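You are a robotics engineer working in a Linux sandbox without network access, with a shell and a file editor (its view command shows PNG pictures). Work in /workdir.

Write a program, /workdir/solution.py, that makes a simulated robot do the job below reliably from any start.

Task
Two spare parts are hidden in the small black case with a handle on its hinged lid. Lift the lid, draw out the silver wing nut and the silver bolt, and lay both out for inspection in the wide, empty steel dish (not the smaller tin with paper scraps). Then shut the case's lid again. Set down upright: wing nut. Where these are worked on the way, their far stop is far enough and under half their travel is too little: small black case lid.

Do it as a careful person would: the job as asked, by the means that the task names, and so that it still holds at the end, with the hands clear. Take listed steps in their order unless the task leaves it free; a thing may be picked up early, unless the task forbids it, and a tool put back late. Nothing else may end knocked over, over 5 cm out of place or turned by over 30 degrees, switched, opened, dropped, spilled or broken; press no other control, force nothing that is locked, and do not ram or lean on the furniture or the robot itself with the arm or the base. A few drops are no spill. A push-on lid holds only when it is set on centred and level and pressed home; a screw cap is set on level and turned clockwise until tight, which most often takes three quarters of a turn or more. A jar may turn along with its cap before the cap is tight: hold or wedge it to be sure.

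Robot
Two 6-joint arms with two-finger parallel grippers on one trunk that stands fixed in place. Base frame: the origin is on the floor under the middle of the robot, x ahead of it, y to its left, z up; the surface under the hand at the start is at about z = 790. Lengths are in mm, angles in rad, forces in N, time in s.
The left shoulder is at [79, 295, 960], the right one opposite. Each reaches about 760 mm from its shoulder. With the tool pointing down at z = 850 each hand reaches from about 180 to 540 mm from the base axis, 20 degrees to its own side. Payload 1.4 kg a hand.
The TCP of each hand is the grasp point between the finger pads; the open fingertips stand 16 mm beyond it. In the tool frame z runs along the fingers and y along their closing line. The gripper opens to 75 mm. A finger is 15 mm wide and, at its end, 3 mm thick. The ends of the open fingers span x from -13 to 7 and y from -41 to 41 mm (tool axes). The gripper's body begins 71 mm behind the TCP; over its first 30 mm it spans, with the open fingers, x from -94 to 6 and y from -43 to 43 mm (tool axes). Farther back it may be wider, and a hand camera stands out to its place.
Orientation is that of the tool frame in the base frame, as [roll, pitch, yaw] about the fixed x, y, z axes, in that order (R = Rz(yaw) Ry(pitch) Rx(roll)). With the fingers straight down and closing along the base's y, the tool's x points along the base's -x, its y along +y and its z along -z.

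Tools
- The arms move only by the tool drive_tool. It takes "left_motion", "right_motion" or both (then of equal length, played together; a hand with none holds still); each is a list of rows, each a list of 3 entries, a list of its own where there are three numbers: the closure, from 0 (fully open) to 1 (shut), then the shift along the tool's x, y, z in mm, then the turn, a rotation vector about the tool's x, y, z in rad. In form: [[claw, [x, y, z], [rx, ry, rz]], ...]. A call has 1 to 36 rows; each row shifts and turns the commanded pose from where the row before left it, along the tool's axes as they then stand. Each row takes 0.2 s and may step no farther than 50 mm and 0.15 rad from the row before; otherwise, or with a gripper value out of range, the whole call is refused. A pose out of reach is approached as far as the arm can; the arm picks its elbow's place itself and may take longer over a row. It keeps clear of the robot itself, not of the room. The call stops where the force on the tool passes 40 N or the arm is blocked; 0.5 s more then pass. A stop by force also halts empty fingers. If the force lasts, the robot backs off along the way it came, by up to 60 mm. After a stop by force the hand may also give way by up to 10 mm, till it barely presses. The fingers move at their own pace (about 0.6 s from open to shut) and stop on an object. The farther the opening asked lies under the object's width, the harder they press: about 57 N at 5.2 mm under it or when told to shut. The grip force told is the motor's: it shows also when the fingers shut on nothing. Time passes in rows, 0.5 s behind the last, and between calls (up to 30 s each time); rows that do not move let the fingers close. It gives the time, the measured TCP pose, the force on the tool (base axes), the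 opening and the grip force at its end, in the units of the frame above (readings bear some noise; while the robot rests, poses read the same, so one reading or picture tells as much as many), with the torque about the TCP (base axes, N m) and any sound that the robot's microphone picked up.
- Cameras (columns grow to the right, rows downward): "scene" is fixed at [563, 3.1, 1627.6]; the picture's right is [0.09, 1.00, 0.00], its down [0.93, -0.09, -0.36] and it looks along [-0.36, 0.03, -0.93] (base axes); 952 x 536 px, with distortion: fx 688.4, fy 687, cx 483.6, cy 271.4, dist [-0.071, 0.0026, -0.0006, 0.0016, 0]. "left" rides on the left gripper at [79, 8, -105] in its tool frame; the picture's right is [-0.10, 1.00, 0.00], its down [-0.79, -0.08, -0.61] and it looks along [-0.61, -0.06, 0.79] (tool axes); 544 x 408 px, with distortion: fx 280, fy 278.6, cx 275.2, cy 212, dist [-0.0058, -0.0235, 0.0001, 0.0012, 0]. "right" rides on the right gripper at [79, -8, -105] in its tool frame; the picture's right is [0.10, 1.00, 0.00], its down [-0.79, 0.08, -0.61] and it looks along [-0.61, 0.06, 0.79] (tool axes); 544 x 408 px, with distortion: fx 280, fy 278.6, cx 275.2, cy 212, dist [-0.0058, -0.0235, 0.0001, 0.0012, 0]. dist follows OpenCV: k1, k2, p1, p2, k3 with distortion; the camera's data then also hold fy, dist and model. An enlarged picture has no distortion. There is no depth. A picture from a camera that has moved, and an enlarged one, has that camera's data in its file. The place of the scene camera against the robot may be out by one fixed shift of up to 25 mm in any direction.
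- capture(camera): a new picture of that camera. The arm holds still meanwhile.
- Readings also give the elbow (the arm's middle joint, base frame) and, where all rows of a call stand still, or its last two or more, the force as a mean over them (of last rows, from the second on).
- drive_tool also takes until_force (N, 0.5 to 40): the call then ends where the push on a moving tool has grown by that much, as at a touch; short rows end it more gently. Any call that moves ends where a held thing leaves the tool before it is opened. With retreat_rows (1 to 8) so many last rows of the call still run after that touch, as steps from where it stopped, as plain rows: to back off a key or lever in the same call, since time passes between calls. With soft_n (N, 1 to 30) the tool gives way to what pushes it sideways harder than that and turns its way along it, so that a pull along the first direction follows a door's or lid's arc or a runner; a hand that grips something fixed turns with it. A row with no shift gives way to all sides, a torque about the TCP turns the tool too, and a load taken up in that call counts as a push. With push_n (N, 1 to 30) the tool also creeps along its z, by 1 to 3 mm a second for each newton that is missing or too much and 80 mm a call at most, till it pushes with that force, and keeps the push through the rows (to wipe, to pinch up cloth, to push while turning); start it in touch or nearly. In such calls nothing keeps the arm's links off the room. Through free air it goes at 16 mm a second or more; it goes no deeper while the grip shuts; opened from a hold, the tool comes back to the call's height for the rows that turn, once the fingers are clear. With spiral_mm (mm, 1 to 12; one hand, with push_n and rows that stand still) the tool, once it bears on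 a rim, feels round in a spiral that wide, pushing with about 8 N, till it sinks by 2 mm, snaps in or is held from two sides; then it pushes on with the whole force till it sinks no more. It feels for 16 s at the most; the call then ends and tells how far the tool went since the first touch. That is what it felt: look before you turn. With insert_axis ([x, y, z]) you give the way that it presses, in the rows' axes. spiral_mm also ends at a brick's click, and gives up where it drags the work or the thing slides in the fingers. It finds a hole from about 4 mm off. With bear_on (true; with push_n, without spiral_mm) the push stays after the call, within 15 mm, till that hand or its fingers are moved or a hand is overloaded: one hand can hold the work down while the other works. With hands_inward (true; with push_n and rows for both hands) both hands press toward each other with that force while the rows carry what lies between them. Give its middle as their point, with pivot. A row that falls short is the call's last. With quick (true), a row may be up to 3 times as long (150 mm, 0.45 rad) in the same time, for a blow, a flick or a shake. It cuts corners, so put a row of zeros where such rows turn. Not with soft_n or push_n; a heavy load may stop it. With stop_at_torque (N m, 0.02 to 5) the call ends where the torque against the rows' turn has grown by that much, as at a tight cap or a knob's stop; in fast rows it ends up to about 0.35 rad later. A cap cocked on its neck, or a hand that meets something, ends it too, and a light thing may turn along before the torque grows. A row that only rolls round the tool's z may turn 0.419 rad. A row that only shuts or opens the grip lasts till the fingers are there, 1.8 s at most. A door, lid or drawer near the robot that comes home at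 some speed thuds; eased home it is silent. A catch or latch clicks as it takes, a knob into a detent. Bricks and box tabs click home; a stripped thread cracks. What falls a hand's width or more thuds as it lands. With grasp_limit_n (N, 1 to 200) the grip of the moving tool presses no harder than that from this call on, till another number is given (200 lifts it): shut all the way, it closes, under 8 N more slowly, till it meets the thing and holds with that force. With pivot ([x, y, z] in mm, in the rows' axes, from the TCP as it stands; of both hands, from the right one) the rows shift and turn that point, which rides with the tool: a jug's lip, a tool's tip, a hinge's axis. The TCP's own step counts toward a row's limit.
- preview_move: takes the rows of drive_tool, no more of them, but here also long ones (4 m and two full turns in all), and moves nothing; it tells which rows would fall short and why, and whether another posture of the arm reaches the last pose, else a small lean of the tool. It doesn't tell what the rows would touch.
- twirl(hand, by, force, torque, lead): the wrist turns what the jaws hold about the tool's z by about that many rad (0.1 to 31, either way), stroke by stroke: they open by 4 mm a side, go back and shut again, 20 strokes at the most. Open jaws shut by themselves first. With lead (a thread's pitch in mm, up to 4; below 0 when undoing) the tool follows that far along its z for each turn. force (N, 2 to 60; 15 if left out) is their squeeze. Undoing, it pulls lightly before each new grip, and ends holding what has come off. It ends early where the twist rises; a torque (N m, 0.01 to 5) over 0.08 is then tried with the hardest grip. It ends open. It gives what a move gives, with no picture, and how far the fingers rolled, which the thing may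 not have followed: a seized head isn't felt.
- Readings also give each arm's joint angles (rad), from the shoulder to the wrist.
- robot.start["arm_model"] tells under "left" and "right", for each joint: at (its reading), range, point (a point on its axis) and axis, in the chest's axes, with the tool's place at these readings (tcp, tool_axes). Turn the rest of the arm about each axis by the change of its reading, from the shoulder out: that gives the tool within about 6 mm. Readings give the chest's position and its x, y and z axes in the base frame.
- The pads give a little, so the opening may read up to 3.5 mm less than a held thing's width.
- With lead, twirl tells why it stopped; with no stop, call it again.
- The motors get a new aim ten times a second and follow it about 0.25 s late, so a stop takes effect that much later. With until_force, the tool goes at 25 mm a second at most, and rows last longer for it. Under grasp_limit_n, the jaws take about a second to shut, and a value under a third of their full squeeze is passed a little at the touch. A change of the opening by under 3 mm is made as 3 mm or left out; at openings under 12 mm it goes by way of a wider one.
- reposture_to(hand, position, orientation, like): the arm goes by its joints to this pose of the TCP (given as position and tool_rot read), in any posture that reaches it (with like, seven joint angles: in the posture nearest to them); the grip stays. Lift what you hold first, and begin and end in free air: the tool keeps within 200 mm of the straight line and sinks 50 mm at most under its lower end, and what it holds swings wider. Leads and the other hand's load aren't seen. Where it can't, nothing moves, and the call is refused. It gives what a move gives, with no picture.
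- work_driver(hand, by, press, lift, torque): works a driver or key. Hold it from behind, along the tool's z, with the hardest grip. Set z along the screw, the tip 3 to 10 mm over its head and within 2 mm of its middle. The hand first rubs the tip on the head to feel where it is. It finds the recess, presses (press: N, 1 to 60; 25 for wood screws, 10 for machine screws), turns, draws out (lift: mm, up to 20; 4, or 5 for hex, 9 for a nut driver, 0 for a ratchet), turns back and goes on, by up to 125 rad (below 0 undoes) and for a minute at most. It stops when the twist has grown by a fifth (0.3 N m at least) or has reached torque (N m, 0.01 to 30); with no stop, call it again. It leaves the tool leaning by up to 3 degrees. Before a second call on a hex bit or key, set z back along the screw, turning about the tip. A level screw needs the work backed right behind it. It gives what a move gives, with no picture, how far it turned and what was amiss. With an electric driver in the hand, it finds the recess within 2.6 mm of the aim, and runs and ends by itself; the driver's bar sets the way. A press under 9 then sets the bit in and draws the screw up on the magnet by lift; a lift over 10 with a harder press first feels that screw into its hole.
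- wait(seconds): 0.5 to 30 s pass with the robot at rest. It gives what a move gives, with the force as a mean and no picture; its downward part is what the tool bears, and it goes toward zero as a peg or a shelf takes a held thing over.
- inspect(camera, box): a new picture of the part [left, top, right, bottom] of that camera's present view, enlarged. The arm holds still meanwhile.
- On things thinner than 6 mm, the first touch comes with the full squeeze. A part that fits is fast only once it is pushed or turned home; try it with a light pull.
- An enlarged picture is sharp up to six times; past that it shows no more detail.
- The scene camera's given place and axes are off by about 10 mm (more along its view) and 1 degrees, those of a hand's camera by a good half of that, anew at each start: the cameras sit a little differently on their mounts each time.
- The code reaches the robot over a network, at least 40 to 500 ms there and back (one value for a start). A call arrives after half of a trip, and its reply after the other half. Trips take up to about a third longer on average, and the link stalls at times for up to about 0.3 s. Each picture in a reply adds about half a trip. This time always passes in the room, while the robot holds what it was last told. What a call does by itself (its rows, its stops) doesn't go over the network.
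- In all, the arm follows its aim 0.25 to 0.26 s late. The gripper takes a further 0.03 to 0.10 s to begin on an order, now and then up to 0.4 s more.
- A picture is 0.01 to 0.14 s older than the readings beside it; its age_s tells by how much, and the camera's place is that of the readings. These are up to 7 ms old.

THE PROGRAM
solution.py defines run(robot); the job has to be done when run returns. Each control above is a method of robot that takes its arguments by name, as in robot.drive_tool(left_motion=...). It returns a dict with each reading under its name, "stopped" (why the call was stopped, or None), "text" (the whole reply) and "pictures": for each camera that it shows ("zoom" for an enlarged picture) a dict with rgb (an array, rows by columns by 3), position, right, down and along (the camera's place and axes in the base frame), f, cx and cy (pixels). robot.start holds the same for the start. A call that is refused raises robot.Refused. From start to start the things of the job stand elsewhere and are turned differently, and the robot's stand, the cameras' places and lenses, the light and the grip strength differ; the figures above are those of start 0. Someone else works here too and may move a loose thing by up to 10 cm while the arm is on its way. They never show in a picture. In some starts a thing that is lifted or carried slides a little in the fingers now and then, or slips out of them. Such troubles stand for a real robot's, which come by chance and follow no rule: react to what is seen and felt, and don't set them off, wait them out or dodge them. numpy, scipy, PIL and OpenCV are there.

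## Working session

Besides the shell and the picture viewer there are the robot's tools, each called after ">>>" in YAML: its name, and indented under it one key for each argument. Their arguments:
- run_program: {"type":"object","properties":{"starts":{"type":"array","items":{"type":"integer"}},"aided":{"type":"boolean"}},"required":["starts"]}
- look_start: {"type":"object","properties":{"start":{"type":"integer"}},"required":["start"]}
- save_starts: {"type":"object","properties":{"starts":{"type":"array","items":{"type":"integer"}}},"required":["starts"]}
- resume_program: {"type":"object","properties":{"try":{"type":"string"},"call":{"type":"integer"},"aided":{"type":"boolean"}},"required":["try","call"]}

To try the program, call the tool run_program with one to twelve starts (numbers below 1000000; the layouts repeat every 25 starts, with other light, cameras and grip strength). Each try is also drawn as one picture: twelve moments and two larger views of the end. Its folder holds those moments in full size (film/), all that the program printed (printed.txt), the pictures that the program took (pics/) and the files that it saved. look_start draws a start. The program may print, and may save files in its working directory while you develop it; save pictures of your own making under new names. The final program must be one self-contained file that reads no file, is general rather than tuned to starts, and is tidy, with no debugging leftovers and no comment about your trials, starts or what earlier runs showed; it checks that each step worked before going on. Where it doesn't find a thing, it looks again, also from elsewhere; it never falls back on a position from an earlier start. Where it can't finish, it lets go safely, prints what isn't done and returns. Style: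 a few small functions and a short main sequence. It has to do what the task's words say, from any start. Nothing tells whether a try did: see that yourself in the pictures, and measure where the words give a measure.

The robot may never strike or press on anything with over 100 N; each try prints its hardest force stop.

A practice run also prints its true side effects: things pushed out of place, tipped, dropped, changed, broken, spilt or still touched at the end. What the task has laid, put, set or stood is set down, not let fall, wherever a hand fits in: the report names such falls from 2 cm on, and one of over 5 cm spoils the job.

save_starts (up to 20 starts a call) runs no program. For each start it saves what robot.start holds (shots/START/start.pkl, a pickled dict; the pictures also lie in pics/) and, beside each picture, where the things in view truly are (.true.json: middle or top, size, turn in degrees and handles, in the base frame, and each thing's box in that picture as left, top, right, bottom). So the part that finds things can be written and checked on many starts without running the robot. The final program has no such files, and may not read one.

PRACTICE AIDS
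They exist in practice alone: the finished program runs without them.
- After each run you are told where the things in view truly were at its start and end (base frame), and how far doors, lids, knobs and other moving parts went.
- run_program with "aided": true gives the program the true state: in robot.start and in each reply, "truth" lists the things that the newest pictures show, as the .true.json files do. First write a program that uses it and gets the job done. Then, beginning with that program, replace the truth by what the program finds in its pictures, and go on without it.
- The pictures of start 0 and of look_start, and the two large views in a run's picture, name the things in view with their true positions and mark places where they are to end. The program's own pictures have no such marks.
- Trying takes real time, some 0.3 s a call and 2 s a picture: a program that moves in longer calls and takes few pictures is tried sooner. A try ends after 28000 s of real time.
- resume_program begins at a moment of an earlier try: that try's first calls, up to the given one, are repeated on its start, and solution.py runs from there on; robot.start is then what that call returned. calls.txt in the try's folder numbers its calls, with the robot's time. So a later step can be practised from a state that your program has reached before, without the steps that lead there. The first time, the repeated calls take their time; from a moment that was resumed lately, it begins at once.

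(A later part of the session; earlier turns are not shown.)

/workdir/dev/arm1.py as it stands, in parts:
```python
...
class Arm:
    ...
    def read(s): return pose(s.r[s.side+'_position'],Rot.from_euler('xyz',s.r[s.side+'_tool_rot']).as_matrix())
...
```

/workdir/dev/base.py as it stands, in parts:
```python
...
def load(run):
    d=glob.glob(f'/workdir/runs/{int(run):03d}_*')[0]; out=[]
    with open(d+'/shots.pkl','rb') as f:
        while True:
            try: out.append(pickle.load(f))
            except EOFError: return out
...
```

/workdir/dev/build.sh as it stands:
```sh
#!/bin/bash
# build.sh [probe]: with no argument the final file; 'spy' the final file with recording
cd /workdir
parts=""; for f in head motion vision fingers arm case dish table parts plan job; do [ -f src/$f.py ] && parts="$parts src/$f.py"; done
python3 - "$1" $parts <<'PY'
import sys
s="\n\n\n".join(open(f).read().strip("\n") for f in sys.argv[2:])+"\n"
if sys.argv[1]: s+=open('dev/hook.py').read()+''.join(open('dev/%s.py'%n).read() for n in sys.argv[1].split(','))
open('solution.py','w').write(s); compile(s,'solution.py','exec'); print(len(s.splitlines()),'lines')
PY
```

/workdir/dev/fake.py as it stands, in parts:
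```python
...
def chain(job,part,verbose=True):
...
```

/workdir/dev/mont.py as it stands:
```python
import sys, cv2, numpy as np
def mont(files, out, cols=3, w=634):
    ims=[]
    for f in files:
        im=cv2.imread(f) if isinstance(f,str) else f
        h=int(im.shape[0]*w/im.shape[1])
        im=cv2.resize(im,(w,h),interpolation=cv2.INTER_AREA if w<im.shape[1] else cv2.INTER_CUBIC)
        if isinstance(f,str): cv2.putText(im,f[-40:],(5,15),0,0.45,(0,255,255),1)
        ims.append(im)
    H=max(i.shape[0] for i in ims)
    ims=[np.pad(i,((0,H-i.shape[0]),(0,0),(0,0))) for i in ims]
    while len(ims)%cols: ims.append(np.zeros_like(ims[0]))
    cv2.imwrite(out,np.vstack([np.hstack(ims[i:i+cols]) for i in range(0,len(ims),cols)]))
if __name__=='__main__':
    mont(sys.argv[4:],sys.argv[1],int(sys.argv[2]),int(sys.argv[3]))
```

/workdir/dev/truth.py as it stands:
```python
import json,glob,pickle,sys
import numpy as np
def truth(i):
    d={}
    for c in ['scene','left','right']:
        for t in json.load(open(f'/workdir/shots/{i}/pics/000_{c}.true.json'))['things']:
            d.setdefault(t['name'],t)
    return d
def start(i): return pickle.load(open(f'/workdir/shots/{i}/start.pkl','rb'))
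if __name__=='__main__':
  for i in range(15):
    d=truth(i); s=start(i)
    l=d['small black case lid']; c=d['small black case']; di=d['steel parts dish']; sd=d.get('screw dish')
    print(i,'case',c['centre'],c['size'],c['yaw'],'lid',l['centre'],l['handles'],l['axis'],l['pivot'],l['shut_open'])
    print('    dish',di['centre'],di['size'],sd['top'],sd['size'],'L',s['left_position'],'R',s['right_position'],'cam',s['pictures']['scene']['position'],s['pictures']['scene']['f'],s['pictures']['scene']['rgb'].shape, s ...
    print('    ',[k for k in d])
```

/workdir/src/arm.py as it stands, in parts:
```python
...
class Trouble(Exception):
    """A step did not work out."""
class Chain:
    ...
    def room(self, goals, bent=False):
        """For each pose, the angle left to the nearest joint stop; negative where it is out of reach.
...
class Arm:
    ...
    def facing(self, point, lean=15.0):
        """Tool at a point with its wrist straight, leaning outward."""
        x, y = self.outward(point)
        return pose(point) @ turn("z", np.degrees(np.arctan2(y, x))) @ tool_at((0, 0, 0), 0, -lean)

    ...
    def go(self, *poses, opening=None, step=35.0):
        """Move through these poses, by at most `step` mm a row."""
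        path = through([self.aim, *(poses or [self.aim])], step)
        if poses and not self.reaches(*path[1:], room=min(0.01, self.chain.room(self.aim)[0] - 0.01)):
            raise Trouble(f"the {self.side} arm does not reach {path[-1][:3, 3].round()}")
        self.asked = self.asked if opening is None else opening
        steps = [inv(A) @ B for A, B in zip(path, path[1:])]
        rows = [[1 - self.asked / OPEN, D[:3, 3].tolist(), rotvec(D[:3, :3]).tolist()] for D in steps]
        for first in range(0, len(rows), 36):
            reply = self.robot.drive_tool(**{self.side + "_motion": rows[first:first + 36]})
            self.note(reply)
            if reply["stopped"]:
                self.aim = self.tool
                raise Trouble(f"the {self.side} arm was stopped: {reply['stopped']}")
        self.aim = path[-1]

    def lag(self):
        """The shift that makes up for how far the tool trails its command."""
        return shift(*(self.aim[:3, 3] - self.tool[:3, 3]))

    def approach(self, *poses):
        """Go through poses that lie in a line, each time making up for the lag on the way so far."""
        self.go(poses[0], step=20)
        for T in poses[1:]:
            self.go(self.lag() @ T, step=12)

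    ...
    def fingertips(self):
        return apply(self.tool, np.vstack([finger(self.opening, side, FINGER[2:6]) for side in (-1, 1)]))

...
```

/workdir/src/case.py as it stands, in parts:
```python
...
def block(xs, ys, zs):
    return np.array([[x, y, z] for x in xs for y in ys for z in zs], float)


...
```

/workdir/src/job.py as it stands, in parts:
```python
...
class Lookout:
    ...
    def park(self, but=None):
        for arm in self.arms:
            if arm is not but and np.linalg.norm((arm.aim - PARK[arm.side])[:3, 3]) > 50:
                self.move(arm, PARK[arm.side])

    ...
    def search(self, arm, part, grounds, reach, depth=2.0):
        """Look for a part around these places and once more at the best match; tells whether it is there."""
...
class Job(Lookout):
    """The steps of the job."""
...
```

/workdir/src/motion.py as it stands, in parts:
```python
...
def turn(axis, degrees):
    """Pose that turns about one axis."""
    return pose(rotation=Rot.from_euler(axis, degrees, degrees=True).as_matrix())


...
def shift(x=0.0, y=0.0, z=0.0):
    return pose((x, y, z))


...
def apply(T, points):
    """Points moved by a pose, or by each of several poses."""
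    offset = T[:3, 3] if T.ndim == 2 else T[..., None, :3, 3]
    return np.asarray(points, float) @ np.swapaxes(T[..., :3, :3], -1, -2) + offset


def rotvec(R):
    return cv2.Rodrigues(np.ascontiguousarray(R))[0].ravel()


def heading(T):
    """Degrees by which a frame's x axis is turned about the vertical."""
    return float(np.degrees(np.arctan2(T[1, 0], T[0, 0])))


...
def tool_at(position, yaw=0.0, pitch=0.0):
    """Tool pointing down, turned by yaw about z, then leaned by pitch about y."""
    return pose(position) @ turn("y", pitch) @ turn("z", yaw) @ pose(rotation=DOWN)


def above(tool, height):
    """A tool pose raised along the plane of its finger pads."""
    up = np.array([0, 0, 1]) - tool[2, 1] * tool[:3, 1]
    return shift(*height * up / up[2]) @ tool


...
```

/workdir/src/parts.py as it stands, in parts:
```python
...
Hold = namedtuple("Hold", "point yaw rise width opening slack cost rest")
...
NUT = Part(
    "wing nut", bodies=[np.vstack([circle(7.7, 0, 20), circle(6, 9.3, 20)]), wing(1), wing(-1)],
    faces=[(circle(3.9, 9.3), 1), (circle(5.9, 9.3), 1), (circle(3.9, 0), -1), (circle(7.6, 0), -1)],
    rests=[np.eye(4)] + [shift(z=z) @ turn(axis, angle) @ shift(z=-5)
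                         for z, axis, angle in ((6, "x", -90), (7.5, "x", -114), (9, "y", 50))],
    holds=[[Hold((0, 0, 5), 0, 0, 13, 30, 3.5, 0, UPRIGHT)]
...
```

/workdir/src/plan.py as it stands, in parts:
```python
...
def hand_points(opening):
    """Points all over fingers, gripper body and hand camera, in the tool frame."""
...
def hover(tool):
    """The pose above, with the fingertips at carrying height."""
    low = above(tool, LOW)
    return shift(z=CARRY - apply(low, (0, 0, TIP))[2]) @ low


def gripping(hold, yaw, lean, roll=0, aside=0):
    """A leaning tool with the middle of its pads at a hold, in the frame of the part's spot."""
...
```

```bash
cd /workdir && cut -c1-1500 runs/037_start33/printed.txt | head -50
```

```text
0 [276.3 -58.  807. ] [-0.5 -0.3 -0.8] [0.3]
180 [262.4 -66.  807. ] [ 0.5  0.3 -0.8] [0.3]
{'stopped': None, 'text': 'every row is in reach', 'every row is in reach': '', 'truth': [{'name': 'small black case lid', 'centre': [401.0, 100.0, 835.0], 'handles': [[400.0, 100.0, 868.0]], 'moves': 'turns', 'axis': [0.0, 1.0, 0.0], 'pivot': [441.0, 100.0, 826.0], 'now': -0.0, 'shut_open': [0.0, 100.0]}, {'name': 'screw dish', 'top': [320.0, -167.0, 804.0], 'size': [94.0, 94.0], 'yaw': 153.0}, {'name': 'steel parts dish', 'centre': [320.0, -167.0, 811.0], 'size': [150.0, 146.0, 42.0], 'yaw': 153.0, 'tilt': 0, 'foot_top_z': [790.0, 832.0]}, {'name': 'short white plate', 'centre': [565.0, 330.0, 795.0], 'size': [78.0, 300.0, 10.0], 'yaw': 1.0, 'tilt': 0, 'foot_top_z': [790.0, 800.0]}, {'name': 'small black case', 'centre': [400.0, 100.0, 808.0], 'size': [140.0, 80.0, 36.0], 'yaw': -90.0, 'tilt': 0, 'foot_top_z': [790.0, 826.0]}], 'pictures': {}}
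{'stopped': None, 'text': 'every row is in reach', 'every row is in reach': '', 'truth': [{'name': 'small black case lid', 'centre': [401.0, 100.0, 835.0], 'handles': [[400.0, 100.0, 868.0]], 'moves': 'turns', 'axis': [0.0, 1.0, 0.0], 'pivot': [441.0, 100.0, 826.0], 'now': -0.0, 'shut_open': [0.0, 100.0]}, {'name': 'screw dish', 'top': [320.0, -167.0, 804.0], 'size': [94.0, 94.0], 'yaw': 153.0}, {'name': 'steel parts dish', 'centre': [320.0, -167.0, 811.0], 'size': [150.0, 146.0, 42.0], 'yaw': 153.0, 'tilt': 0, 'foot_top_z': [790.0, 832.0]}, {'name': 'small black case', 'centre': [400.0, 100.0, 808.0], 'size': [140.0, 80.0, 36.0], 'yaw': -90.0, 'tilt': 0, 'foot_top_z': [790.0, 826.0]}, {'name': 'batch card', 'centre': [565.0, 40.0, 791.0], 'size': [127.0, 76.0, 2.0], 'yaw': -87.0, 'tilt': 0, 'foot_top_z': [790.0, 792.0]}, {'name': 'scrap tin', 'centre': [580.0, -250.0, 820.0], 'size': [100.0, 98.0, 60.0], 'yaw': -90.0, 'tilt': 0, 'foot_top_z': [790.0, 850.0]}, {'name': 'ink pad', 'centre': [710.0, -20.0, 798.0], 'size': [110.0, 144.0, 16.0], 'yaw': -90.0, 'tilt': 0, 'foot_top_z': [790.0, 806.0]}], 'pictures': {}}
{'stopped': None, 'text': "clock: 11.4\nleft_position: [261.6, -64.2, 832.2]\nleft_tool_rot: [3.135, 0.553, -2.62]\nleft_force: [-0.6, -0.4, 5.9]\nleft_moment: [-0.09, 0.03, 0.04]\nleft_opening: 74.8\nleft_gripper_force: 0.1\nleft_joint angles: [1.183, 0.71, 0.0, 1.464, 1.058, 2.117, 1.733]\nleft_elbow: [131.9, 122.1, 1159.9]\nright_position: [198.0, -447.7, 989.7]\nright_tool_rot: [-3.136, -0.014, 3.136]\nright_force: [-1.5, 1.9, -1.0]\nright_moment: [-0.06, 0.07, 0.0]\nright_opening: 75.1\nright_gripper_force: 0.1\nright_joint angles: [-0.675, -0.136, 0.0, 1.916, 1.368, 1.583, -0.668]\nright_elbow: [48.1, -290.0, 1222.0]\nleft joints allow a turn about the tool's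 z of: [2.269, -0.175]\nchest position: [-0.1, 0.0, 960.1]\nchest axes: [[1.0, 0.0, 0.0001], [0.0, 1.0, -0.0001], [-0.0001, 0.0001, 1.0]]", 'clock': 11.4, 'left_position': [261.6, -64.2, 832.2], 'left_tool_rot': [3.135, 0.553, -2.62], 'left_force': [-0.6, -0.4, 5.9], 'left_moment': [-0.09, 0.03, 0.04], 'left_opening': 74.8, 'left_gripper_force': 0.1, 'left_joint angles': [1.183, 0.71, 0.0, 1.464, 1.058, 2.117, 1.733], 'left_elbow': [131.9, 122.1, 1159.9], 'right_position': [198.0, -447.7, 989.7], 'right_tool_rot': [-3.136, -0.014, 3.136], 'right_force': [-1.5, 1.9, -1.0], 'right_moment': [-0.06, 0.07, 0.0], 'right_opening': 75.1, 'right_gripper_force': 0.1, 'right_joint angles': [-0.675, -0.136, 0.0, 1.916, 1.368, 1.583, -0.668], 'right_elbow': [48.1, -290.0, 1222.0], "left joints allow a turn about the tool's z of"
clock: 12.6
left_position: [261.6, -63.2, 858.9]
left_tool_rot: [3.116, 0.555, -2.632]
left_force: [-0.3, 0.6, -3.7]
left_moment: [-0.09, 0.02, 0.03]
left_opening: 75.1
left_gripper_force: 0.0
left_joint angles: [1.183, 0.688, 0.0, 1.393, 1.168, 2.117, 1.731]
left_elbow: [131.1, 125.9, 1163.9]
right_position: [198.1, -447.8, 989.7]
right_tool_rot: [-3.136, -0.014, 3.136]
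right_force: [-1.7, 2.1, -2.0]
right_moment: [-0.05, 0.06, -0.02]
right_opening: 75.1
right_gripper_force: 0.0
right_joint angles: [-0.675, -0.136, 0.0, 1.916, 1.368, 1.583, -0.668]
right_elbow: [48.1, -290.0, 1222.0]
left joints allow a turn about the tool's z of: [2.269, -0.175]
chest position: [-0.1, 0.0, 960.1]
chest axes: [[1.0, 0.0, 0.0], [0.0, 1.0, 0.0], [0.0, 0.0, 1.0]] [262.4 -66.  867. ]
clock: 13.5
left_position: [261.3, -63.6, 858.9]
left_tool_rot: [3.116, 0.555, -2.632]
left_force: [-0.6, 0.1, -3.0]
left_moment: [-0.06, 0.04, -0.04]
left_opening: 75.1
left_gripper_force: 0.0
left_joint angles: [1.183, 0.688, 0.0, 1.393, 1.168, 2.117, 1.731]
left_elbow: [131.1, 125.9, 1163.9]
right_position: [198.1, -447.8, 989.7]
right_tool_rot: [-3.136, -0.012, 3.137]
right_force: [-1.9, 1.9, -2.2]
right_moment: [-0.05, 0.11, -0.04]
right_opening: 75.1
right_gripper_force: 0.2
right_joint angles: [-0.675, -0.136, 0.0, 1.916, 1.368, 1.583, -0.668]
right_elbow: [48.1, -290.0, 1222.0]
chest position: [-0.1, 0.0, 960.1]
chest axes: [[1.0, 0.0, 0.0], [0.0, 1.0, 0.0], [0.0, 0.0, 1.0]]
{'left': {'at': [0.22637, 0.17314, 0.0, 1.43571, 1.52891, 1.55998, 0.22742], 'range': [[-2.58309, 3.01942], [-1.53589, 2.05949], [0.0, 0.0], [0.03491, 3.05433], [-1.53589, 1.53589], [0.03491, 3.10669], [-2.05949, 2.05949]], 'point': [[60.0, 300.0, -40.9], [79.5, 295.5, 0.0], [79.5, 295.5, 0.0], [123.8, 285.3, 260.1], [364.6, 229.8, 310.7], [403.4, 220.9, 236.9], [364.9, 229.4, 201.4]], 'axis': [[0.0, 0.0, -1.0], [0.2244, 0.9745, 0.0], [0.0, 0.0, 0.0], [0.2244, 0.9745, 0.0], [0.2244, 0.9745, 0.0], [0.9745, -0.2244, 0.0039], [-0.0014, 0.0115, 0.9999]], 'slides': [False, False, False, False, False, False, False], 'tcp': [321.1, 227.8, 70.4], 'tool_axes': [[-1.0, -0.0012, -0.0014], [-0.0012, 0.9999, -0.0115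], [0.0014, -0.0115, -0.9999]]}, 'right': {'at': [0.74875, 0.25272, 0.0, 1.47463, 1.41302, 1.56364, 0.74473], 'range': [[-2.58309, 3.01942], [-1.53589, 2.05949], [0.0, 0.0], [0.03491, 3.05433], [-1.53589, 1.53589], [0.03491, 3.10669], [-2.05949, 2.05949]], 'point': [[60.0, -300.0, -40.9], [74.6, -286.4, 0.0], [74.6, -286.4, 0.0], [123.0, -241.4, 255.6], [307.1, -70.3, 276.6], [336.1, -43.4, 202.7], [307.1, -70.1, 167.3]], 'axis': [[0.0, 0.0, 1.0], [-0.6807, 0.7325, 0.0], [0.0, 0.0, 0.0], [-0.6807, 0.7325, 0.0], [-0.6807, 0.7325, 0.0], [-0.7325, -0.6807, -0.0011], [-0.004, 0.006, -1.0]], 'slides': [False, False, False, False, False, False, False], 'tcp': [262.5, -69.5, 36.5], 'tool_axes': [[-1.0, -0.004, 0.004], [-0.004, 1.0, 0.006], [-0.004, 0.006, -1.0]]}}
```

```bash
cd /workdir && cat > dev/selfprobe.py <<'E'
def run(robot):
    job=Job(robot); arm=job.left
    job.park()
    goal=shift(286,-32,790)@turn('z',120)@gripping(NUT.holds[1][0],180,32); print(goal[:3,3])
    def rows(path): return [[0.33,D[:3,3].tolist(),rotvec(D[:3,:3]).tolist()] for D in [inv(A)@B for A,B in zip(path,path[1:])]]
    hi=shift(z=60)@goal
    arm.go(shift(z=60)@hi,hi,opening=50)
    r=robot.preview_move(left_motion=rows([arm.aim,shift(z=30)@goal,shift(z=10)@goal,goal])); print(r['text'])
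    r=robot.drive_tool(left_motion=rows([arm.aim,shift(z=30)@goal,shift(z=10)@goal,goal])); print(r['stopped'],r['text'][:700],list(r))
    r=robot.drive_tool(left_motion=rows([goal,shift(z=30)@goal,hi])); print(r['text'][:200],hi[:3,3])
    r=robot.reposture_to(hand='left',position=hi[:3,3].tolist(),orientation=Rot.from_matrix(hi[:3,:3]).as_euler('xyz').tolist(),like=r['left_joint angles']); print(r['text'][:200])
    rng=np.random.default_rng(0); out=[]
    while len(out)<260:
        g=shift(rng.uniform(215,330),rng.uniform(-150,200),790)@turn('z',rng.uniform(60,300))@tool_at((0,0,rng.choice([16,16,30,60])),0,-rng.choice([-32,-5,15,25,32,41]))
        if arm.chain.room(g)[0]<0.05: continue
        try: t=robot.preview_move(left_motion=rows([hi,shift(z=80)@g,g]))['text']
        except robot.Refused as e: t='refused '+str(e)
        out.append((g,t))
    pickle.dump(out,open('previews.pkl','wb'))
E
dev/build.sh selfprobe
```

```text
1615 lines
```

>>> run_program:
  starts: [33]
  aided: true

```text
start 33: the program ran to its end; ended at 78 s after 267 calls; force stops 0; side effects: none; picture: runs/038_start33/film.png
truly, at the start (base frame, mm): small black case lid middle [401.0, 100.0, 835.0], turned to -0.0 degrees (shut 0.0, open 100.0); screw dish top [320.0, -167.0, 804.0], turned 153.0 degrees; steel parts dish middle [320.0, -167.0, 811.0], turned 153.0 degrees; small black case middle [400.0, 100.0, 808.0], turned -90.0 degrees; short white plate middle [565.0, 330.0, 795.0], turned 1.0 degrees; batch card middle [565.0, 40.0, 791.0], turned -87.0 degrees; scrap tin middle [580.0, -250.0, 820.0], turned -90.0 degrees
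truly, at the end (base frame, mm): small black case lid middle [401.0, 100.0, 835.0], turned to -0.0 degrees (shut 0.0, open 100.0); screw dish top [320.0, -167.0, 804.0], turned 153.0 degrees; steel parts dish middle [320.0, -167.0, 811.0], turned 153.0 degrees; small black case middle [400.0, 100.0, 808.0], turned -90.0 degrees; batch card middle [565.0, 40.0, 791.0], turned -87.0 degrees; scrap tin middle [580.0, -250.0, 820.0], turned -90.0 degrees; ink pad middle [710.0, -20.0, 798.0], turned -90.0 degrees
truly, parts that move: small black case lid turns from 0 (shut) to 100 (open) degrees: -0 at the start, -0 to -0 on the way, -0 at the end
[270.4 -41.  807. ]
left hand would fall short: row 3 (row 3: the arm would meet the robot's body; short by 11.0 mm and 0.0 rad; no clear posture reaches the last pose from here; it does with the tool turned by [-0.227, 0.087, -0.105] rad about the base axes)
None clock: 11.5
left_position: [270.6, -43.9, 823.2]
left_tool_rot: [-3.131, 0.548, -2.614]
left_force: [0.3, 2.7, 2.2]
left_moment: [0.0, 0.09, -0.02]
left_opening: 50.0
left_gripper_force: 0.1
left_joint angles: [1.143, 0.648, 0.0, 1.607, 0.935, 2.117, 1.681]
left_elbow: [134.0, 137.0, 1171.1]
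left hand out of reach, approached as far as the arm can: row 3 (row 3: the arm would meet the robot's body; short by 11.0 mm and 0.0 rad)
right_position: [198.1, -448.1, 989.1]
right_tool_rot: [-3.136, -0.012, 3.136]
right_force: [-2.0, 2.3, -0.4]
right_moment: [-0.06, 0.04, -0.05]
right_opening: 75.1
right_gripper_force: 0.2
right_joint angles: [-0.675, -0.136, 0.0, 1.918, 1.365, 1.583, -0.67]
right_el ['stopped', 'text', 'clock', 'left_position', 'left_tool_rot', 'left_force', 'left_moment', 'left_opening', 'left_gripper_force', 'left_joint angles', 'left_elbow', 'left hand out of reach, approached as far as the arm can', 'right_position', 'right_tool_rot', 'right_force', 'right_moment', 'right_opening', 'right_gripper_force', 'right_joint angles', 'right_elbow', "left joints allow a turn about the tool's z of", 'chest position', 'chest axes', 'truth', 'pictures']
clock: 12.6
left_position: [270.4, -39.0, 871.7]
left_tool_rot: [3.124, 0.55, -2.627]
left_force: [-1.1, 1.2, -1.5]
left_moment: [-0.09, 0.03, 0.0]
left_opening: 50.0
left_gripper_force: 0.0
left_join [270.4 -41.  867. ]
clock: 13.6
left_position: [270.8, -42.1, 869.4]
left_tool_rot: [3.141, 0.548, -2.618]
left_force: [-0.4, -0.2, 2.3]
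left_moment: [0.01, 0.11, 0.0]
left_opening: 50.0
left_gripper_force: 0.0
left_join
```

```bash
cd /workdir/dev && cat base.py | head -20; cat > selffit.py <<'E'
from base import *
import re,pickle
out=pickle.load(open('../runs/038_start33/previews.pkl','rb'))
rows=[]
for g,t in out:
    body='body' in t; m=re.search(r"row 2: ([^;]*); short by ([\d.]+)",t)
    pts=apply(g,hand_points(50)); low=pts[pts[:,2]<870]
    rows.append((pts[:,0].min(),low[:,0].min() if len(low) else 999,g[:3,3].round(),round(heading(g)),round(np.degrees(np.arcsin(g[2,0]))),m.groups() if m else t[:60]))
rows.sort(key=lambda r:r[0])
for r in rows[:150]: print('%.0f %.0f'%r[:2],*r[2:])
print(set(str(r[-1][0] if isinstance(r[-1],tuple) else r[-1]) for r in rows[150:]))
E
python3 selffit.py
```

```text
import sys,pickle,glob,os,time
for f in 'head motion vision fingers arm case dish table parts plan job'.split():
    if os.path.exists(f'/workdir/src/{f}.py'): exec(compile(open(f'/workdir/src/{f}.py').read(),f'/workdir/src/{f}.py','exec'))
np.set_printoptions(precision=2,suppress=True,linewidth=170)
from mont import mont
from truth import truth,start
def canvas(view,k=2,gamma=0.7):
    im=(255*(np.clip(view.rgb[...,::-1],0,255)/255)**gamma).astype(np.uint8)
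    return cv2.resize(im,None,fx=k,fy=k,interpolation=cv2.INTER_CUBIC)
def dots(im,px,col,k=2,r=1):
    for u in np.reshape(px,(-1,2)):
        if np.abs(u).max()<5000: cv2.circle(im,tuple(int(round(v*16)) for v in (u+.5)*k-.5),int(r*16),col,-1,cv2.LINE_AA,4)
def label(im,t): cv2.putText(im,str(t),(5,int(im.shape[1]/22)),0,im.shape[1]/750,(0,255,255),max(1,im.shape[1]//500)); return im
def draw_case(v,C,a,k=2):
    im=canvas(v,k); b,l,n=case_outline(v,C,a); px=v.project(apply(C,np.vstack([b,apply(lid_frame(a),l)])))
    ok=sample(v.clear,px)>.99; dots(im,px[ok],(0,0,255),k,1.5); return im
def load(run):
    d=glob.glob(f'/workdir/runs/{int(run):03d}_*')[0]; out=[]
    with open(d+'/shots.pkl','rb') as f:
        while True:
67 81 [220. 106. 820.] 27 32 left hand would fall short: row 1, 2 (row 1: joint 6 at its 
76 91 [ 229. -123.  820.] 8 32 left hand would fall short: row 1, 2 (row 1: joint 6 at its 
81 81 [234.  39. 806.] 26 32 left hand would fall short: row 1, 2 (row 1: joint 6 at its 
86 118 [239.   7. 850.] 6 32 left hand would fall short: row 1, 2 (row 1: joint 6 at its 
92 92 [243. 112. 806.] 3 32 left hand would fall short: row 1, 2 (row 1: joint 6 at its 
98 126 [252. 170. 850.] 24 32 left hand would fall short: row 1, 2 (row 1: joint 6 at its 
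98 98 [252.  68. 806.] 10 32 left hand would fall short: row 1, 2 (row 1: joint 6 at its 
102 130 [256.  10. 850.] 24 32 left hand would fall short: row 1, 2 (row 1: joint 6 at its 
103 118 [257.  -4. 820.] 10 32 left hand would fall short: row 1, 2 (row 1: joint 6 at its 
109 109 [262.  49. 806.] 7 32 left hand would fall short: row 1, 2 (row 1: joint 6 at its 
109 114 [ 223. -144.  806.] 19 5 left hand would fall short: row 1, 2 (row 1: joint 6 at its 
113 117 [225. -43. 806.] 34 5 ("the arm would meet the robot's body", '27.0')
115 115 [268. 111. 806.] 7 32 left hand would fall short: row 1, 2 (row 1: joint 6 at its 
116 116 [269. -23. 806.] 6 32 left hand would fall short: row 1, 2 (row 1: joint 6 at its 
118 185 [ 228. -138.  850.] 7 5 left hand would fall short: row 1, 2 (row 1: joint 6 at its 
121 126 [231. 103. 806.] 6 5 left hand would fall short: row 1, 2 (row 1: joint 6 at its 
122 128 [218.  51. 820.] 69 32 ("the arm would meet the robot's body", '45.0')
123 134 [257. -83. 820.] 47 32 left hand would fall short: row 1, 2 (row 1: joint 4 at its 
124 124 [278. -21. 806.] 25 32 left hand would fall short: row 1, 2 (row 1: joint 6 at its 
125 155 [ 279. -131.  850.] 12 32 left hand would fall short: row 1, 2 (row 1: joint 6 at its 
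125 131 [217. 152. 850.] 115 -41 every row is in reach
126 149 [265.  36. 850.] 43 32 ("the arm would meet the robot's body", '15.0')
132 157 [278.   4. 850.] 38 32 ("the arm would meet the robot's body", '11.0')
133 140 [216. 120. 820.] 115 -25 every row is in reach
134 157 [219.  13. 806.] 36 -15 ("the arm would meet the robot's body", '7.0')
134 159 [246.  48. 820.] 35 5 every row is in reach
135 135 [290.  12. 806.] 16 32 left hand would fall short: row 1, 2 (row 1: joint 6 at its 
139 163 [250. -69. 820.] 36 5 every row is in reach
140 140 [219. 195. 806.] 76 32 ("the arm would meet the robot's body", '59.0')
140 145 [253.  82. 806.] 16 5 left hand would fall short: row 1, 2 (row 1: joint 6 at its 
142 146 [256. 108. 806.] 22 5 left hand would fall short: row 1, 2 (row 1: joint 6 at its 
143 148 [231. -57. 820.] 115 -32 every row is in reach
143 165 [252. -84. 820.] 41 5 every row is in reach
143 193 [229.  -1. 850.] 30 -15 left hand would fall short: row 1, 2 (row 1: joint 6 at its 
143 189 [226. 170. 850.] -118 -15 every row is in reach
144 144 [ 217. -102.  806.] 74 5 ("the arm would meet the robot's body", '24.0')
145 162 [225.  80. 806.] 52 -15 every row is in reach
145 180 [227.  70. 820.] 17 -15 left hand would fall short: row 1, 2 (row 1: joint 6 at its 
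145 161 [216. 102. 806.] 42 -25 every row is in reach
145 174 [300. 128. 850.] 21 32 left hand would fall short: row 1, 2 (row 1: joint 6 at its 
145 147 [225. 141. 806.] 69 5 ("the arm would meet the robot's body", '19.0')
146 165 [250. -19. 820.] 47 5 every row is in reach
147 172 [217. 136. 820.] 28 -25 left hand would fall short: row 1, 2 (row 1: joint 6 at its 
147 176 [302.   4. 850.] 21 32 left hand would fall short: row 1, 2 (row 1: joint 6 at its 
147 179 [216. 100. 850.] 52 -25 every row is in reach
147 170 [ 218. -107.  820.] 41 -25 every row is in reach
148 152 [259. 195. 806.] 37 5 ("the arm would meet the robot's body", '11.0')
149 199 [225. -27. 850.] 5 -15 left hand would fall short: row 1, 2 (row 1: joint 6 at its 
150 150 [ 232. -117.  806.] 113 -32 every row is in reach
151 151 [301.   9. 806.] 32 32 every row is in reach
151 156 [265. 117. 806.] 27 5 left hand would fall short: row 1, 2 (row 1: joint 6 at its 
151 178 [235.   3. 806.] 21 -15 left hand would fall short: row 1, 2 (row 1: joint 6 at its 
153 202 [254. 172. 850.] 51 5 every row is in reach
153 189 [228. -46. 820.] 3 -15 left hand would fall short: row 1, 2 (row 1: joint 6 at its 
155 155 [252. -96. 820.] 118 -41 every row is in reach
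156 160 [267. 148. 806.] 36 5 ("the arm would meet the robot's body", '10.0')
158 165 [219. -28. 806.] 81 -15 every row is in reach
158 181 [ 243. -141.  806.] 38 -15 every row is in reach
160 164 [235.  55. 820.] 110 -32 every row is in reach
160 184 [218. -99. 850.] 75 -32 every row is in reach
161 164 [220. 133. 820.] 98 -32 every row is in reach
161 171 [227.  57. 806.] 62 -25 every row is in reach
162 185 [ 219. -103.  850.] 80 -32 every row is in reach
162 199 [229. -49. 850.] 21 -25 left hand would fall short: row 1, 2 (row 1: joint 6 at its 
162 192 [317. 171. 850.] 18 32 left hand would fall short: row 1, 2 (row 1: joint 6 at its 
162 177 [317. -30. 820.] 16 32 left hand would fall short: row 1, 2 (row 1: joint 6 at its 
162 199 [238.  -4. 850.] 59 -15 every row is in reach
162 166 [217. -67. 806.] 89 -15 every row is in reach
163 191 [228. -63. 850.] 74 -15 every row is in reach
165 165 [224.  98. 820.] 97 -41 every row is in reach
165 191 [226. 111. 850.] 51 -32 every row is in reach
165 165 [228. 105. 820.] 103 -41 every row is in reach
166 166 [221. 144. 806.] -89 32 every row is in reach
166 174 [219. 110. 806.] 70 -41 every row is in reach
166 186 [227.  -9. 820.] 39 -32 every row is in reach
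167 200 [ 252. -131.  820.] 119 -15 every row is in reach
167 187 [225. -37. 850.] 103 -15 every row is in reach
167 174 [226. -52. 806.] 83 -15 every row is in reach
168 175 [224.  69. 820.] 95 -15 every row is in reach
169 180 [232. -65. 850.] 102 -41 every row is in reach
169 169 [229. -72. 806.] 98 -32 every row is in reach
169 185 [236. 187. 820.] 72 -15 every row is in reach
169 212 [255.  47. 850.] 114 -32 every row is in reach
170 183 [ 232. -132.  820.] 79 -15 every row is in reach
170 170 [241.  96. 806.] 76 5 every row is in reach
171 185 [234. 178. 820.] 66 -25 every row is in reach
172 192 [226. -65. 850.] 73 -41 every row is in reach
172 180 [220.  -5. 806.] 44 -41 every row is in reach
172 187 [234. -47. 806.] 43 -32 every row is in reach
172 174 [224. 156. 806.] 106 5 every row is in reach
173 175 [235. 117. 850.] 85 32 every row is in reach
174 174 [233.  13. 806.] 98 -32 every row is in reach
174 191 [253. -64. 806.] 54 -15 every row is in reach
175 179 [288. -45. 806.] 31 5 every row is in reach
175 183 [ 265. -104.  820.] 118 -25 every row is in reach
176 176 [232. 190. 806.] 94 -32 every row is in reach
176 182 [232. -68. 820.] 86 -32 every row is in reach
177 185 [231.  96. 806.] 77 -41 every row is in reach
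177 181 [248.  21. 806.] 112 -15 every row is in reach
177 177 [317. -81. 806.] 42 32 left hand would fall short: row 1 (row 1: joint 4 at its end
178 185 [228.  18. 806.] 53 -41 every row is in reach
178 181 [255.   1. 806.] 112 -25 every row is in reach
179 183 [217.  91. 806.] 118 32 every row is in reach
179 179 [236. 160. 806.] 95 -32 every row is in reach
179 213 [250. 117. 850.] 44 -25 every row is in reach
179 188 [272. 145. 820.] -119 -25 every row is in reach
180 184 [249.  -3. 806.] 111 -15 every row is in reach
180 242 [293. 179. 850.] 31 5 every row is in reach
181 186 [263. 140. 806.] -118 -15 every row is in reach
181 202 [236.  16. 820.] 20 -32 left hand would fall short: row 1, 2 (row 1: joint 6 at its 
181 188 [ 232. -119.  806.] 57 -41 every row is in reach
182 198 [242. 112. 806.] 34 -32 every row is in reach
182 185 [284. 195. 806.] 50 5 every row is in reach
182 185 [ 258. -134.  806.] 111 -25 every row is in reach
182 186 [259. -48. 806.] 112 -25 every row is in reach
182 186 [221.  80. 806.] -117 32 every row is in reach
183 194 [241.  99. 820.] 84 -15 every row is in reach
183 192 [250.  46. 806.] 71 -15 every row is in reach
183 208 [252. -34. 820.] 26 -25 left hand would fall short: row 1, 2 (row 1: joint 6 at its 
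183 206 [293. -74. 820.] 39 5 every row is in reach
184 192 [241.  58. 806.] 81 -32 every row is in reach
184 188 [294. 187. 806.] 38 5 every row is in reach
185 192 [286. -16. 850.] 119 -41 every row is in reach
186 192 [282. -95. 820.] 119 -32 every row is in reach
186 207 [256. -85. 820.] 49 -25 every row is in reach
186 205 [268. 123. 806.] 49 -15 every row is in reach
188 200 [256. -54. 806.] 55 -25 every row is in reach
188 188 [229. 112. 806.] 109 32 every row is in reach
188 208 [246. -19. 850.] 106 -15 every row is in reach
188 208 [258.  43. 820.] 50 -25 every row is in reach
188 188 [284. -93. 806.] 119 -32 every row is in reach
189 189 [238. 178. 806.] -97 32 every row is in reach
189 213 [265. -46. 820.] 114 -15 every row is in reach
190 206 [237. -17. 850.] 38 -41 every row is in reach
190 194 [ 275. -119.  806.] 116 -25 every row is in reach
191 207 [251. -90. 806.] 34 -32 every row is in reach
191 193 [245. -65. 806.] 93 5 every row is in reach
192 211 [248. -87. 850.] 85 -32 every row is in reach
193 195 [276. -71. 806.] 67 5 every row is in reach
193 243 [278.  64. 850.] 27 -15 left hand would fall short: row 1, 2 (row 1: joint 6 at its 
194 212 [245. -95. 850.] 51 -41 every row is in reach
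194 194 [252. -17. 806.] 96 -25 every row is in reach
195 199 [243. 191. 820.] -101 32 every row is in reach
196 203 [276.  78. 820.] 69 5 every row is in reach
196 201 [253. 177. 806.] 86 -15 every row is in reach
196 196 [251. -86. 806.] 91 -32 every row is in reach
197 231 [281. -37. 820.] 23 -15 left hand would fall short: row 1, 2 (row 1: joint 6 at its 
197 201 [278. 177. 820.] 76 32 every row is in reach
198 240 [279. 120. 850.] 51 -15 every row is in reach
199 204 [311.   3. 806.] 12 5 left hand would fall short: row 1, 2 (row 1: joint 6 at its 
{'left hand would fall short: row 1 (row 1: joint 4 at its end', 'every row is in reach', 'left hand would fall short: row 1, 2 (row 1: joint 4 at its ', 'left hand would fall short: row 1, 2 (row 1: joint 6 at its '}
```

```bash
cd /workdir/dev && cat > selffit.py <<'E'
from base import *
import re,pickle
out=pickle.load(open('../runs/038_start33/previews.pkl','rb'))
rows=[]
W=block((-78,-8),(-35,35),(-165,-200,-240))
for g,t in out:
    if 'joint' in t and 'body' not in t: continue
    m=re.findall(r"row (\d): the arm would meet the robot's body; short by ([\d.]+)",t)
    pts=apply(g,hand_points(50)); w=apply(g,W)
    rows.append((min(pts[:,0].min(),w[:,0].min()),pts[pts[:,0].argmin()].round(),w[w[:,0].argmin()].round(),m))
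rows.sort(key=lambda r:r[0])
for r in rows[:75]: print('%.0f'%r[0],*r[1:])
print([r for r in rows[75:] if r[-1]])
print([t for g,t in out if 'joint 6' in t][:3])
E
python3 selffit.py
```

```text
100 [126. -33. 910.] [ 100.  -71. 1012.] [('2', '15.0')]
103 [132. -51. 910.] [ 103.  -86. 1012.] [('2', '11.0')]
113 [113. -65. 927.] [ 124.  -70. 1038.] [('2', '27.0')]
116 [122. -72. 880.] [ 116. -117.  982.] [('2', '45.0')]
118 [151. -32. 866.] [118. -64. 968.] []
120 [125. 293. 883.] [ 120.  274. 1036.] []
133 [133. 248. 897.] [ 144.  191. 1041.] []
134 [134.   6. 899.] [172.  22. 986.] [('2', '7.0')]
134 [134.  25. 941.] [ 145.   20. 1052.] []
139 [140.  62. 866.] [139.  16. 968.] [('2', '59.0')]
139 [139. -95. 941.] [ 150.  -99. 1052.] []
143 [143.  78. 879.] [ 147.   37. 1028.] []
143 [ 143. -120.  941.] [ 155. -123. 1052.] []
143 [143.  61. 953.] [ 170.  138. 1084.] []
144 [ 144. -159.  868.] [ 156. -187. 1038.] [('2', '24.0')]
145 [145.  51. 899.] [177.  76. 986.] []
145 [145.  98. 910.] [191. 128. 989.] []
145 [145.  60. 927.] [ 157.   62. 1038.] [('2', '19.0')]
146 [146. -65. 941.] [ 157.  -67. 1052.] []
147 [147.  84. 954.] [ 188.  120. 1033.] []
147 [ 147. -109.  924.] [ 195.  -81. 1003.] []
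148 [148. 168. 927.] [ 159.  163. 1038.] [('2', '11.0')]
150 [150.  21. 865.] [ 153.  -20. 1014.] []
150 [155.  41. 853.] [ 150.   21. 1006.] []
153 [153. 118. 971.] [ 165.  117. 1082.] []
156 [156. 123. 927.] [ 167.  118. 1038.] [('2', '10.0')]
158 [158. -69. 890.] [179. -55. 986.] []
158 [ 158. -151.  899.] [ 196. -134.  986.] []
160 [160. 197. 879.] [ 161.  156. 1028.] []
160 [ 160. -108.  945.] [ 190.  -69. 1031.] []
161 [165. 183. 914.] [ 161.  245. 1006.] []
161 [161. 167. 874.] [ 169.  248. 1028.] []
161 [161.  30. 910.] [196.  73. 989.] []
162 [ 162. -117.  945.] [ 188.  -76. 1031.] []
162 [162. -43. 943.] [ 191.  -14. 1030.] []
162 [ 162. -116.  890.] [182. -99. 986.] []
163 [163. -96. 934.] [ 186.  -85. 1030.] []
165 [165. 140. 867.] [ 171.  244. 1006.] []
165 [165. 106. 960.] [ 212.  149. 1031.] []
166 [166. 239. 827.] [183. 337. 968.] []
166 [166. 121. 903.] [203. 169. 982.] []
166 [166.  -1. 930.] [ 222.   32. 1001.] []
167 [167. -24. 923.] [ 195. -101. 1054.] []
167 [167. -25. 914.] [ 179.    9. 1084.] []
167 [167. -95. 890.] [188. -80. 986.] []
167 [169. -27. 897.] [ 167.   76. 1036.] []
168 [168.  88. 884.] [ 184.  120. 1054.] []
169 [169. -38. 860.] [ 177.   42. 1014.] []
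169 [169. 156. 904.] [ 193.  167. 1000.] []
169 [169. 183. 909.] [ 174.  142. 1058.] []
170 [ 170. -171.  904.] [ 191. -157. 1000.] []
170 [170.  35. 868.] [ 183.    8. 1038.] []
171 [171. 146. 924.] [ 202.  191. 1003.] []
172 [172. -57. 947.] [ 207.   -8. 1026.] []
172 [172.  11. 921.] [232.  55. 982.] []
172 [172. -43. 916.] [225.  -7. 987.] []
172 [172. 142. 874.] [197. 125. 970.] []
173 [173.  26. 871.] [ 184.  -73. 1012.] []
174 [174.  47. 860.] [ 182.  128. 1014.] []
174 [174. -96. 899.] [206. -70. 986.] []
175 [175. -60. 927.] [ 185.  -65. 1038.] []
175 [175.  19. 897.] [ 190.  -37. 1041.] []
176 [176. 229. 860.] [ 190.  308. 1014.] []
176 [176. -88. 915.] [ 198.  -44. 1001.] []
177 [177. 100. 903.] [208. 152. 982.] []
177 [177. 137. 909.] [ 195.   58. 1040.] []
178 [178.  26. 921.] [230.  79. 982.] []
178 [178. 132. 883.] [ 187.   75. 1027.] []
179 [179. 117. 937.] [229.  -9. 942.] []
179 [179. 197. 860.] [ 190.  277. 1014.] []
179 [179. 111. 954.] [ 225.  142. 1033.] []
179 [179.  24. 897.] [ 196.   80. 1041.] []
180 [180. 115. 909.] [ 197.   35. 1040.] []
180 [180. 163. 971.] [ 191.  158. 1082.] []
181 [181.  31. 909.] [ 207.  108. 1040.] []
[]
['left hand would fall short: row 1, 2 (row 1: joint 6 at its end (1 is at the shoulder); short by 130.0 mm and 2.374 rad; no clear posture reaches the last pose from here)', 'left hand would fall short: row 1, 2 (row 1: joint 6 at its end (1 is at the shoulder); short by 30.0 mm and 2.67 rad; another posture of the arm reaches the last pose)', 'left hand would fall short: row 1, 2 (row 1: joint 6 at its end (1 is at the shoulder); short by 140.0 mm and 2.723 rad; no clear posture reaches the last pose from here)']
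```

```bash
cd /workdir && for d in runs/0{1,2,3}*; do [ -f $d/log.txt ] || continue; grep -q DROPS $d/log.txt && continue; awk -v d=$d '/^> pick/{p=$3} /^> (pick|place)/{st=$2} /held thing left/ && /Trouble/{print d, "SLIP", p, st} /has been moved|is not where it was\./{print d, $0}' $d/log.txt; done | cut -c1-120 | uniq -c | head -70
```

```text
      1 runs/014_start6 TROUBLE the bolt has been moved
      2 runs/020_start7 Trouble: the case is not where it was.
      1 runs/022_start7 Trouble: the case is not where it was.
      1 runs/022_start7 Trouble: the bolt has been moved.
      1 runs/027_start33 Trouble: the case is not where it was.
      1 runs/027_start7 Trouble: the case is not where it was.
      2 runs/028_start33 SLIP bolt pick
      5 runs/028_start33 Trouble: the dish is not where it was.
      1 runs/028_start33 Trouble: the case is not where it was.
      1 runs/028_start38 Trouble: the bolt is not where it was.
      1 runs/028_start57 Trouble: the case is not where it was.
      1 runs/028_start57 Trouble: the bolt is not where it was.
      1 runs/028_start57 Trouble: the case is not where it was.
      6 runs/028_start7 Trouble: the case is not where it was.
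      1 runs/030_start25 Trouble: the case is not where it was.
      2 runs/030_start25 Trouble: the wing nut is not where it was.
      1 runs/033_start25 SLIP bolt pick
      1 runs/033_start33 SLIP bolt pick
      1 runs/034_start55 Trouble: the case is not where it was.
      1 runs/034_start63 Trouble: the bolt is not where it was.
      1 runs/034_start63 SLIP bolt pick
      1 runs/035_start53 Trouble: the bolt is not where it was.
      1 runs/035_start53 SLIP bolt pick
```

```bash
cd /workdir && grep -l "held thing left" runs/*/printed.txt runs/*/log.txt 2>/dev/null | xargs -n1 dirname | sort -u | tr '\n' ' '; echo; for d in 033_start25 033_start33 034_start63 035_start53; do echo == $d; grep -B9 -A2 "Trouble.*held thing left" runs/$d/log.txt | cut -c1-200; done; ls runs | wc -l
```

```text
runs/028_start33 runs/029_start33 runs/033_start25 runs/033_start33 runs/034_start63 runs/035_start53 
== 033_start25
  case left 0.89 100 [ 1.2 -0.4  0.2]
  part bolt case 24 0 0.63 [409.1 123.5 793.8] 91 0
  part bolt case 8 0 0.56 [408.4 126.1 793.2] 91 0
  touch -2.6 reading [0.3 0.4 1.2]
  part bolt case 11 0 0.47 [408.  124.2 790.4] 94 0
  miss 1.4 -1.4
  grip 8.3
   [call 91 stopped: stopped in row 6 (left hand): the held thing left the tool; the commanded pose is now the measured one]
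   truth [('bolt', [392.0, 124.0, 799.0], -100.0, 172, [787.0, 812.0]), ('wing nut', [375.0, -75.0, 814.0], -59.0, 0, [804.0, 823.0])]
Trouble: the left arm was stopped: stopped in row 6 (left hand): the held thing left the tool; the commanded pose is now the measured one.
> survey  call 92
> locate bolt call 94
== 033_start33
  case right 0.89 101 [6.5 1.5 1.6]
  part bolt case 24 0 0.65 [398.9 110.1 789.9] 95 0
  part bolt case 8 0 0.69 [401.1 112.9 788.7] 95 0
  touch 5.0 reading [-3.4 -0.8 -6.4]
  part bolt case 13 0 0.62 [403.7 105.8 793.5] 94 0
  miss -8.3 -1.7
  grip 8.4
   [call 93 stopped: stopped in row 5 (right hand): the held thing left the tool; the commanded pose is now the measured one]
   truth [('wing nut', [307.0, -135.0, 814.0], -56.0, 0, [804.0, 823.0]), ('bolt', [422.0, 108.0, 800.0], -111.0, 119, [785.0, 816.0])]
Trouble: the right arm was stopped: stopped in row 5 (right hand): the held thing left the tool; the commanded pose is now the measured one.
> survey  call 94
> locate bolt call 96
== 034_start63
  part bolt case 24 0 0.55 [414.3 136.2 795. ] 93 0
  part bolt case 8 0 0.53 [413.7 137.3 794.9] 94 0
  descent 13.5/18.2(3) 7.3/12.6(1) 3.7/9.0(1) 0.7/4.8(1) -2.3/0.9(1) -5.3/-0.1(2) -8.3/-0.5(4) -11.3/-0.4(6)
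  touch -0.4 reading [-0.1 -0.5  0.4]
  part bolt case 8 0 0.54 [412.6 137.4 794.5] 93 0
  miss -0.4 -0.6
  grip 8.4
   [call 93 stopped: stopped in row 5 (left hand): the held thing left the tool; the commanded pose is now the measured one]
   truth [('bolt', [403.0, 125.0, 802.0], -93.0, 60, [789.0, 816.0]), ('wing nut', [382.0, -145.0, 814.0], -63.0, 0, [804.0, 823.0])]
Trouble: the left arm was stopped: stopped in row 5 (left hand): the held thing left the tool; the commanded pose is now the measured one.
> survey  call 94
> locate bolt call 96
== 035_start53
  part bolt case 24 0 0.71 [416.7 101.2 793.5] 87 0
  part bolt case 8 0 0.69 [415.1 101.6 793.4] 87 0
  descent 17.5/19.4(0) 10.0/12.5(1) 7.0/11.6(2) 4.5/7.5(0) 2.0/6.3(3) -0.5/4.4(1) -3.0/1.9(1) -5.5/-0.3(3) -8.0/-0.4(3) -10.5/-0.4(4)
  touch -0.5 reading [ 0.3 -0.3  0.2]
  part bolt case 8 0 0.6 [413.3 101.2 792.8] 87 0
  miss 0.5 -4.6
  grip 8.4
   [call 106 stopped: stopped in row 6 (left hand): the held thing left the tool; the commanded pose is now the measured one]
   truth [('bolt', [450.0, 103.0, 801.0], -109.0, 60, [787.0, 816.0]), ('wing nut', [394.0, -98.0, 814.0], -58.0, 0, [804.0, 823.0])]
Trouble: the left arm was stopped: stopped in row 6 (left hand): the held thing left the tool; the commanded pose is now the measured one.
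> survey  call 107
> locate bolt call 109
106
```

```bash
cd /workdir && python3 - <<'E'
p='src/arm.py'; s=open(p).read()
old=s[s.index('            if reply["stopped"]:'):s.index('        self.aim = path[-1]')]
new='''            if reply["stopped"] or "out of reach" in reply["text"]:
                self.halt(reply)
'''
s=s.replace(old,new)
s=s.replace('''    def lag(self):''','''    def halt(self, reply):
        """Give up a move that was stopped or fell short, and command the tool to where it is."""
        self.aim = self.tool
        if not reply["stopped"]:
            position, rotation, joints = (reply[f"{self.side}_{key}"] for key in ("position", "tool_rot", "joint angles"))
            self.robot.reposture_to(hand=self.side, position=position, orientation=rotation, like=joints)
        raise Trouble(f"the {self.side} arm was stopped: {reply['stopped'] or 'out of reach'}")

    def lag(self):''')
open(p,'w').write(s)
E
cat > dev/leanprobe.py <<'E'
def run(robot):
    job=Job(robot); arm=job.left
    job.park()
    for leans in ((20,40,44,48,52,56,60),(-20,-36,-40,-44,-48,-52)):
        goals=lambda x,y,yaw:[shift(x,y,790)@gripping(Hold((0,0,3),0,0,1,40,1,0,0),yaw,l) for l in leans]
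        best=max(product((300,340,380),(270,310),range(0,360,15)),key=lambda a:arm.chain.room(goals(*a)+[hover(g) for g in goals(*a)],bent=True).min() if min(apply(g,hand_points(40))[:,1].min() for g in goals(*a))>200 and max(apply(g,hand_points(40))[:,0].max() for g in goals(*a))<490 and min(apply(g,hand_points(40))[:,0].min() for g in goals(*a))>240 else -2)
        print(best,arm.chain.room(goals(*best)))
        for l,g in zip(leans,goals(*best)):
            try:
                arm.go(shift(z=40)@hover(g) if l==leans[0] else hover(g),opening=40); arm.approach(above(g,45),above(g,35))
                for h in np.arange(30,-14,-4):
                    arm.go(above(g,h))
                    if arm.lag()[2,3]<-16: break
                T=arm.tool; print(l,'lean read',np.degrees(np.arctan2(-T[2,0],-T[2,2])).round(1),'tip z',arm.fingertips()[:,2].min().round(1),arm.lag()[2,3].round(1))
                arm.go(hover(g))
            except Trouble as t: print(l,t)
        arm.go(shift(z=100)@arm.aim); arm.go(arm.facing(arm.aim[:3,3]))
E
dev/build.sh leanprobe
```

```text
1620 lines
```

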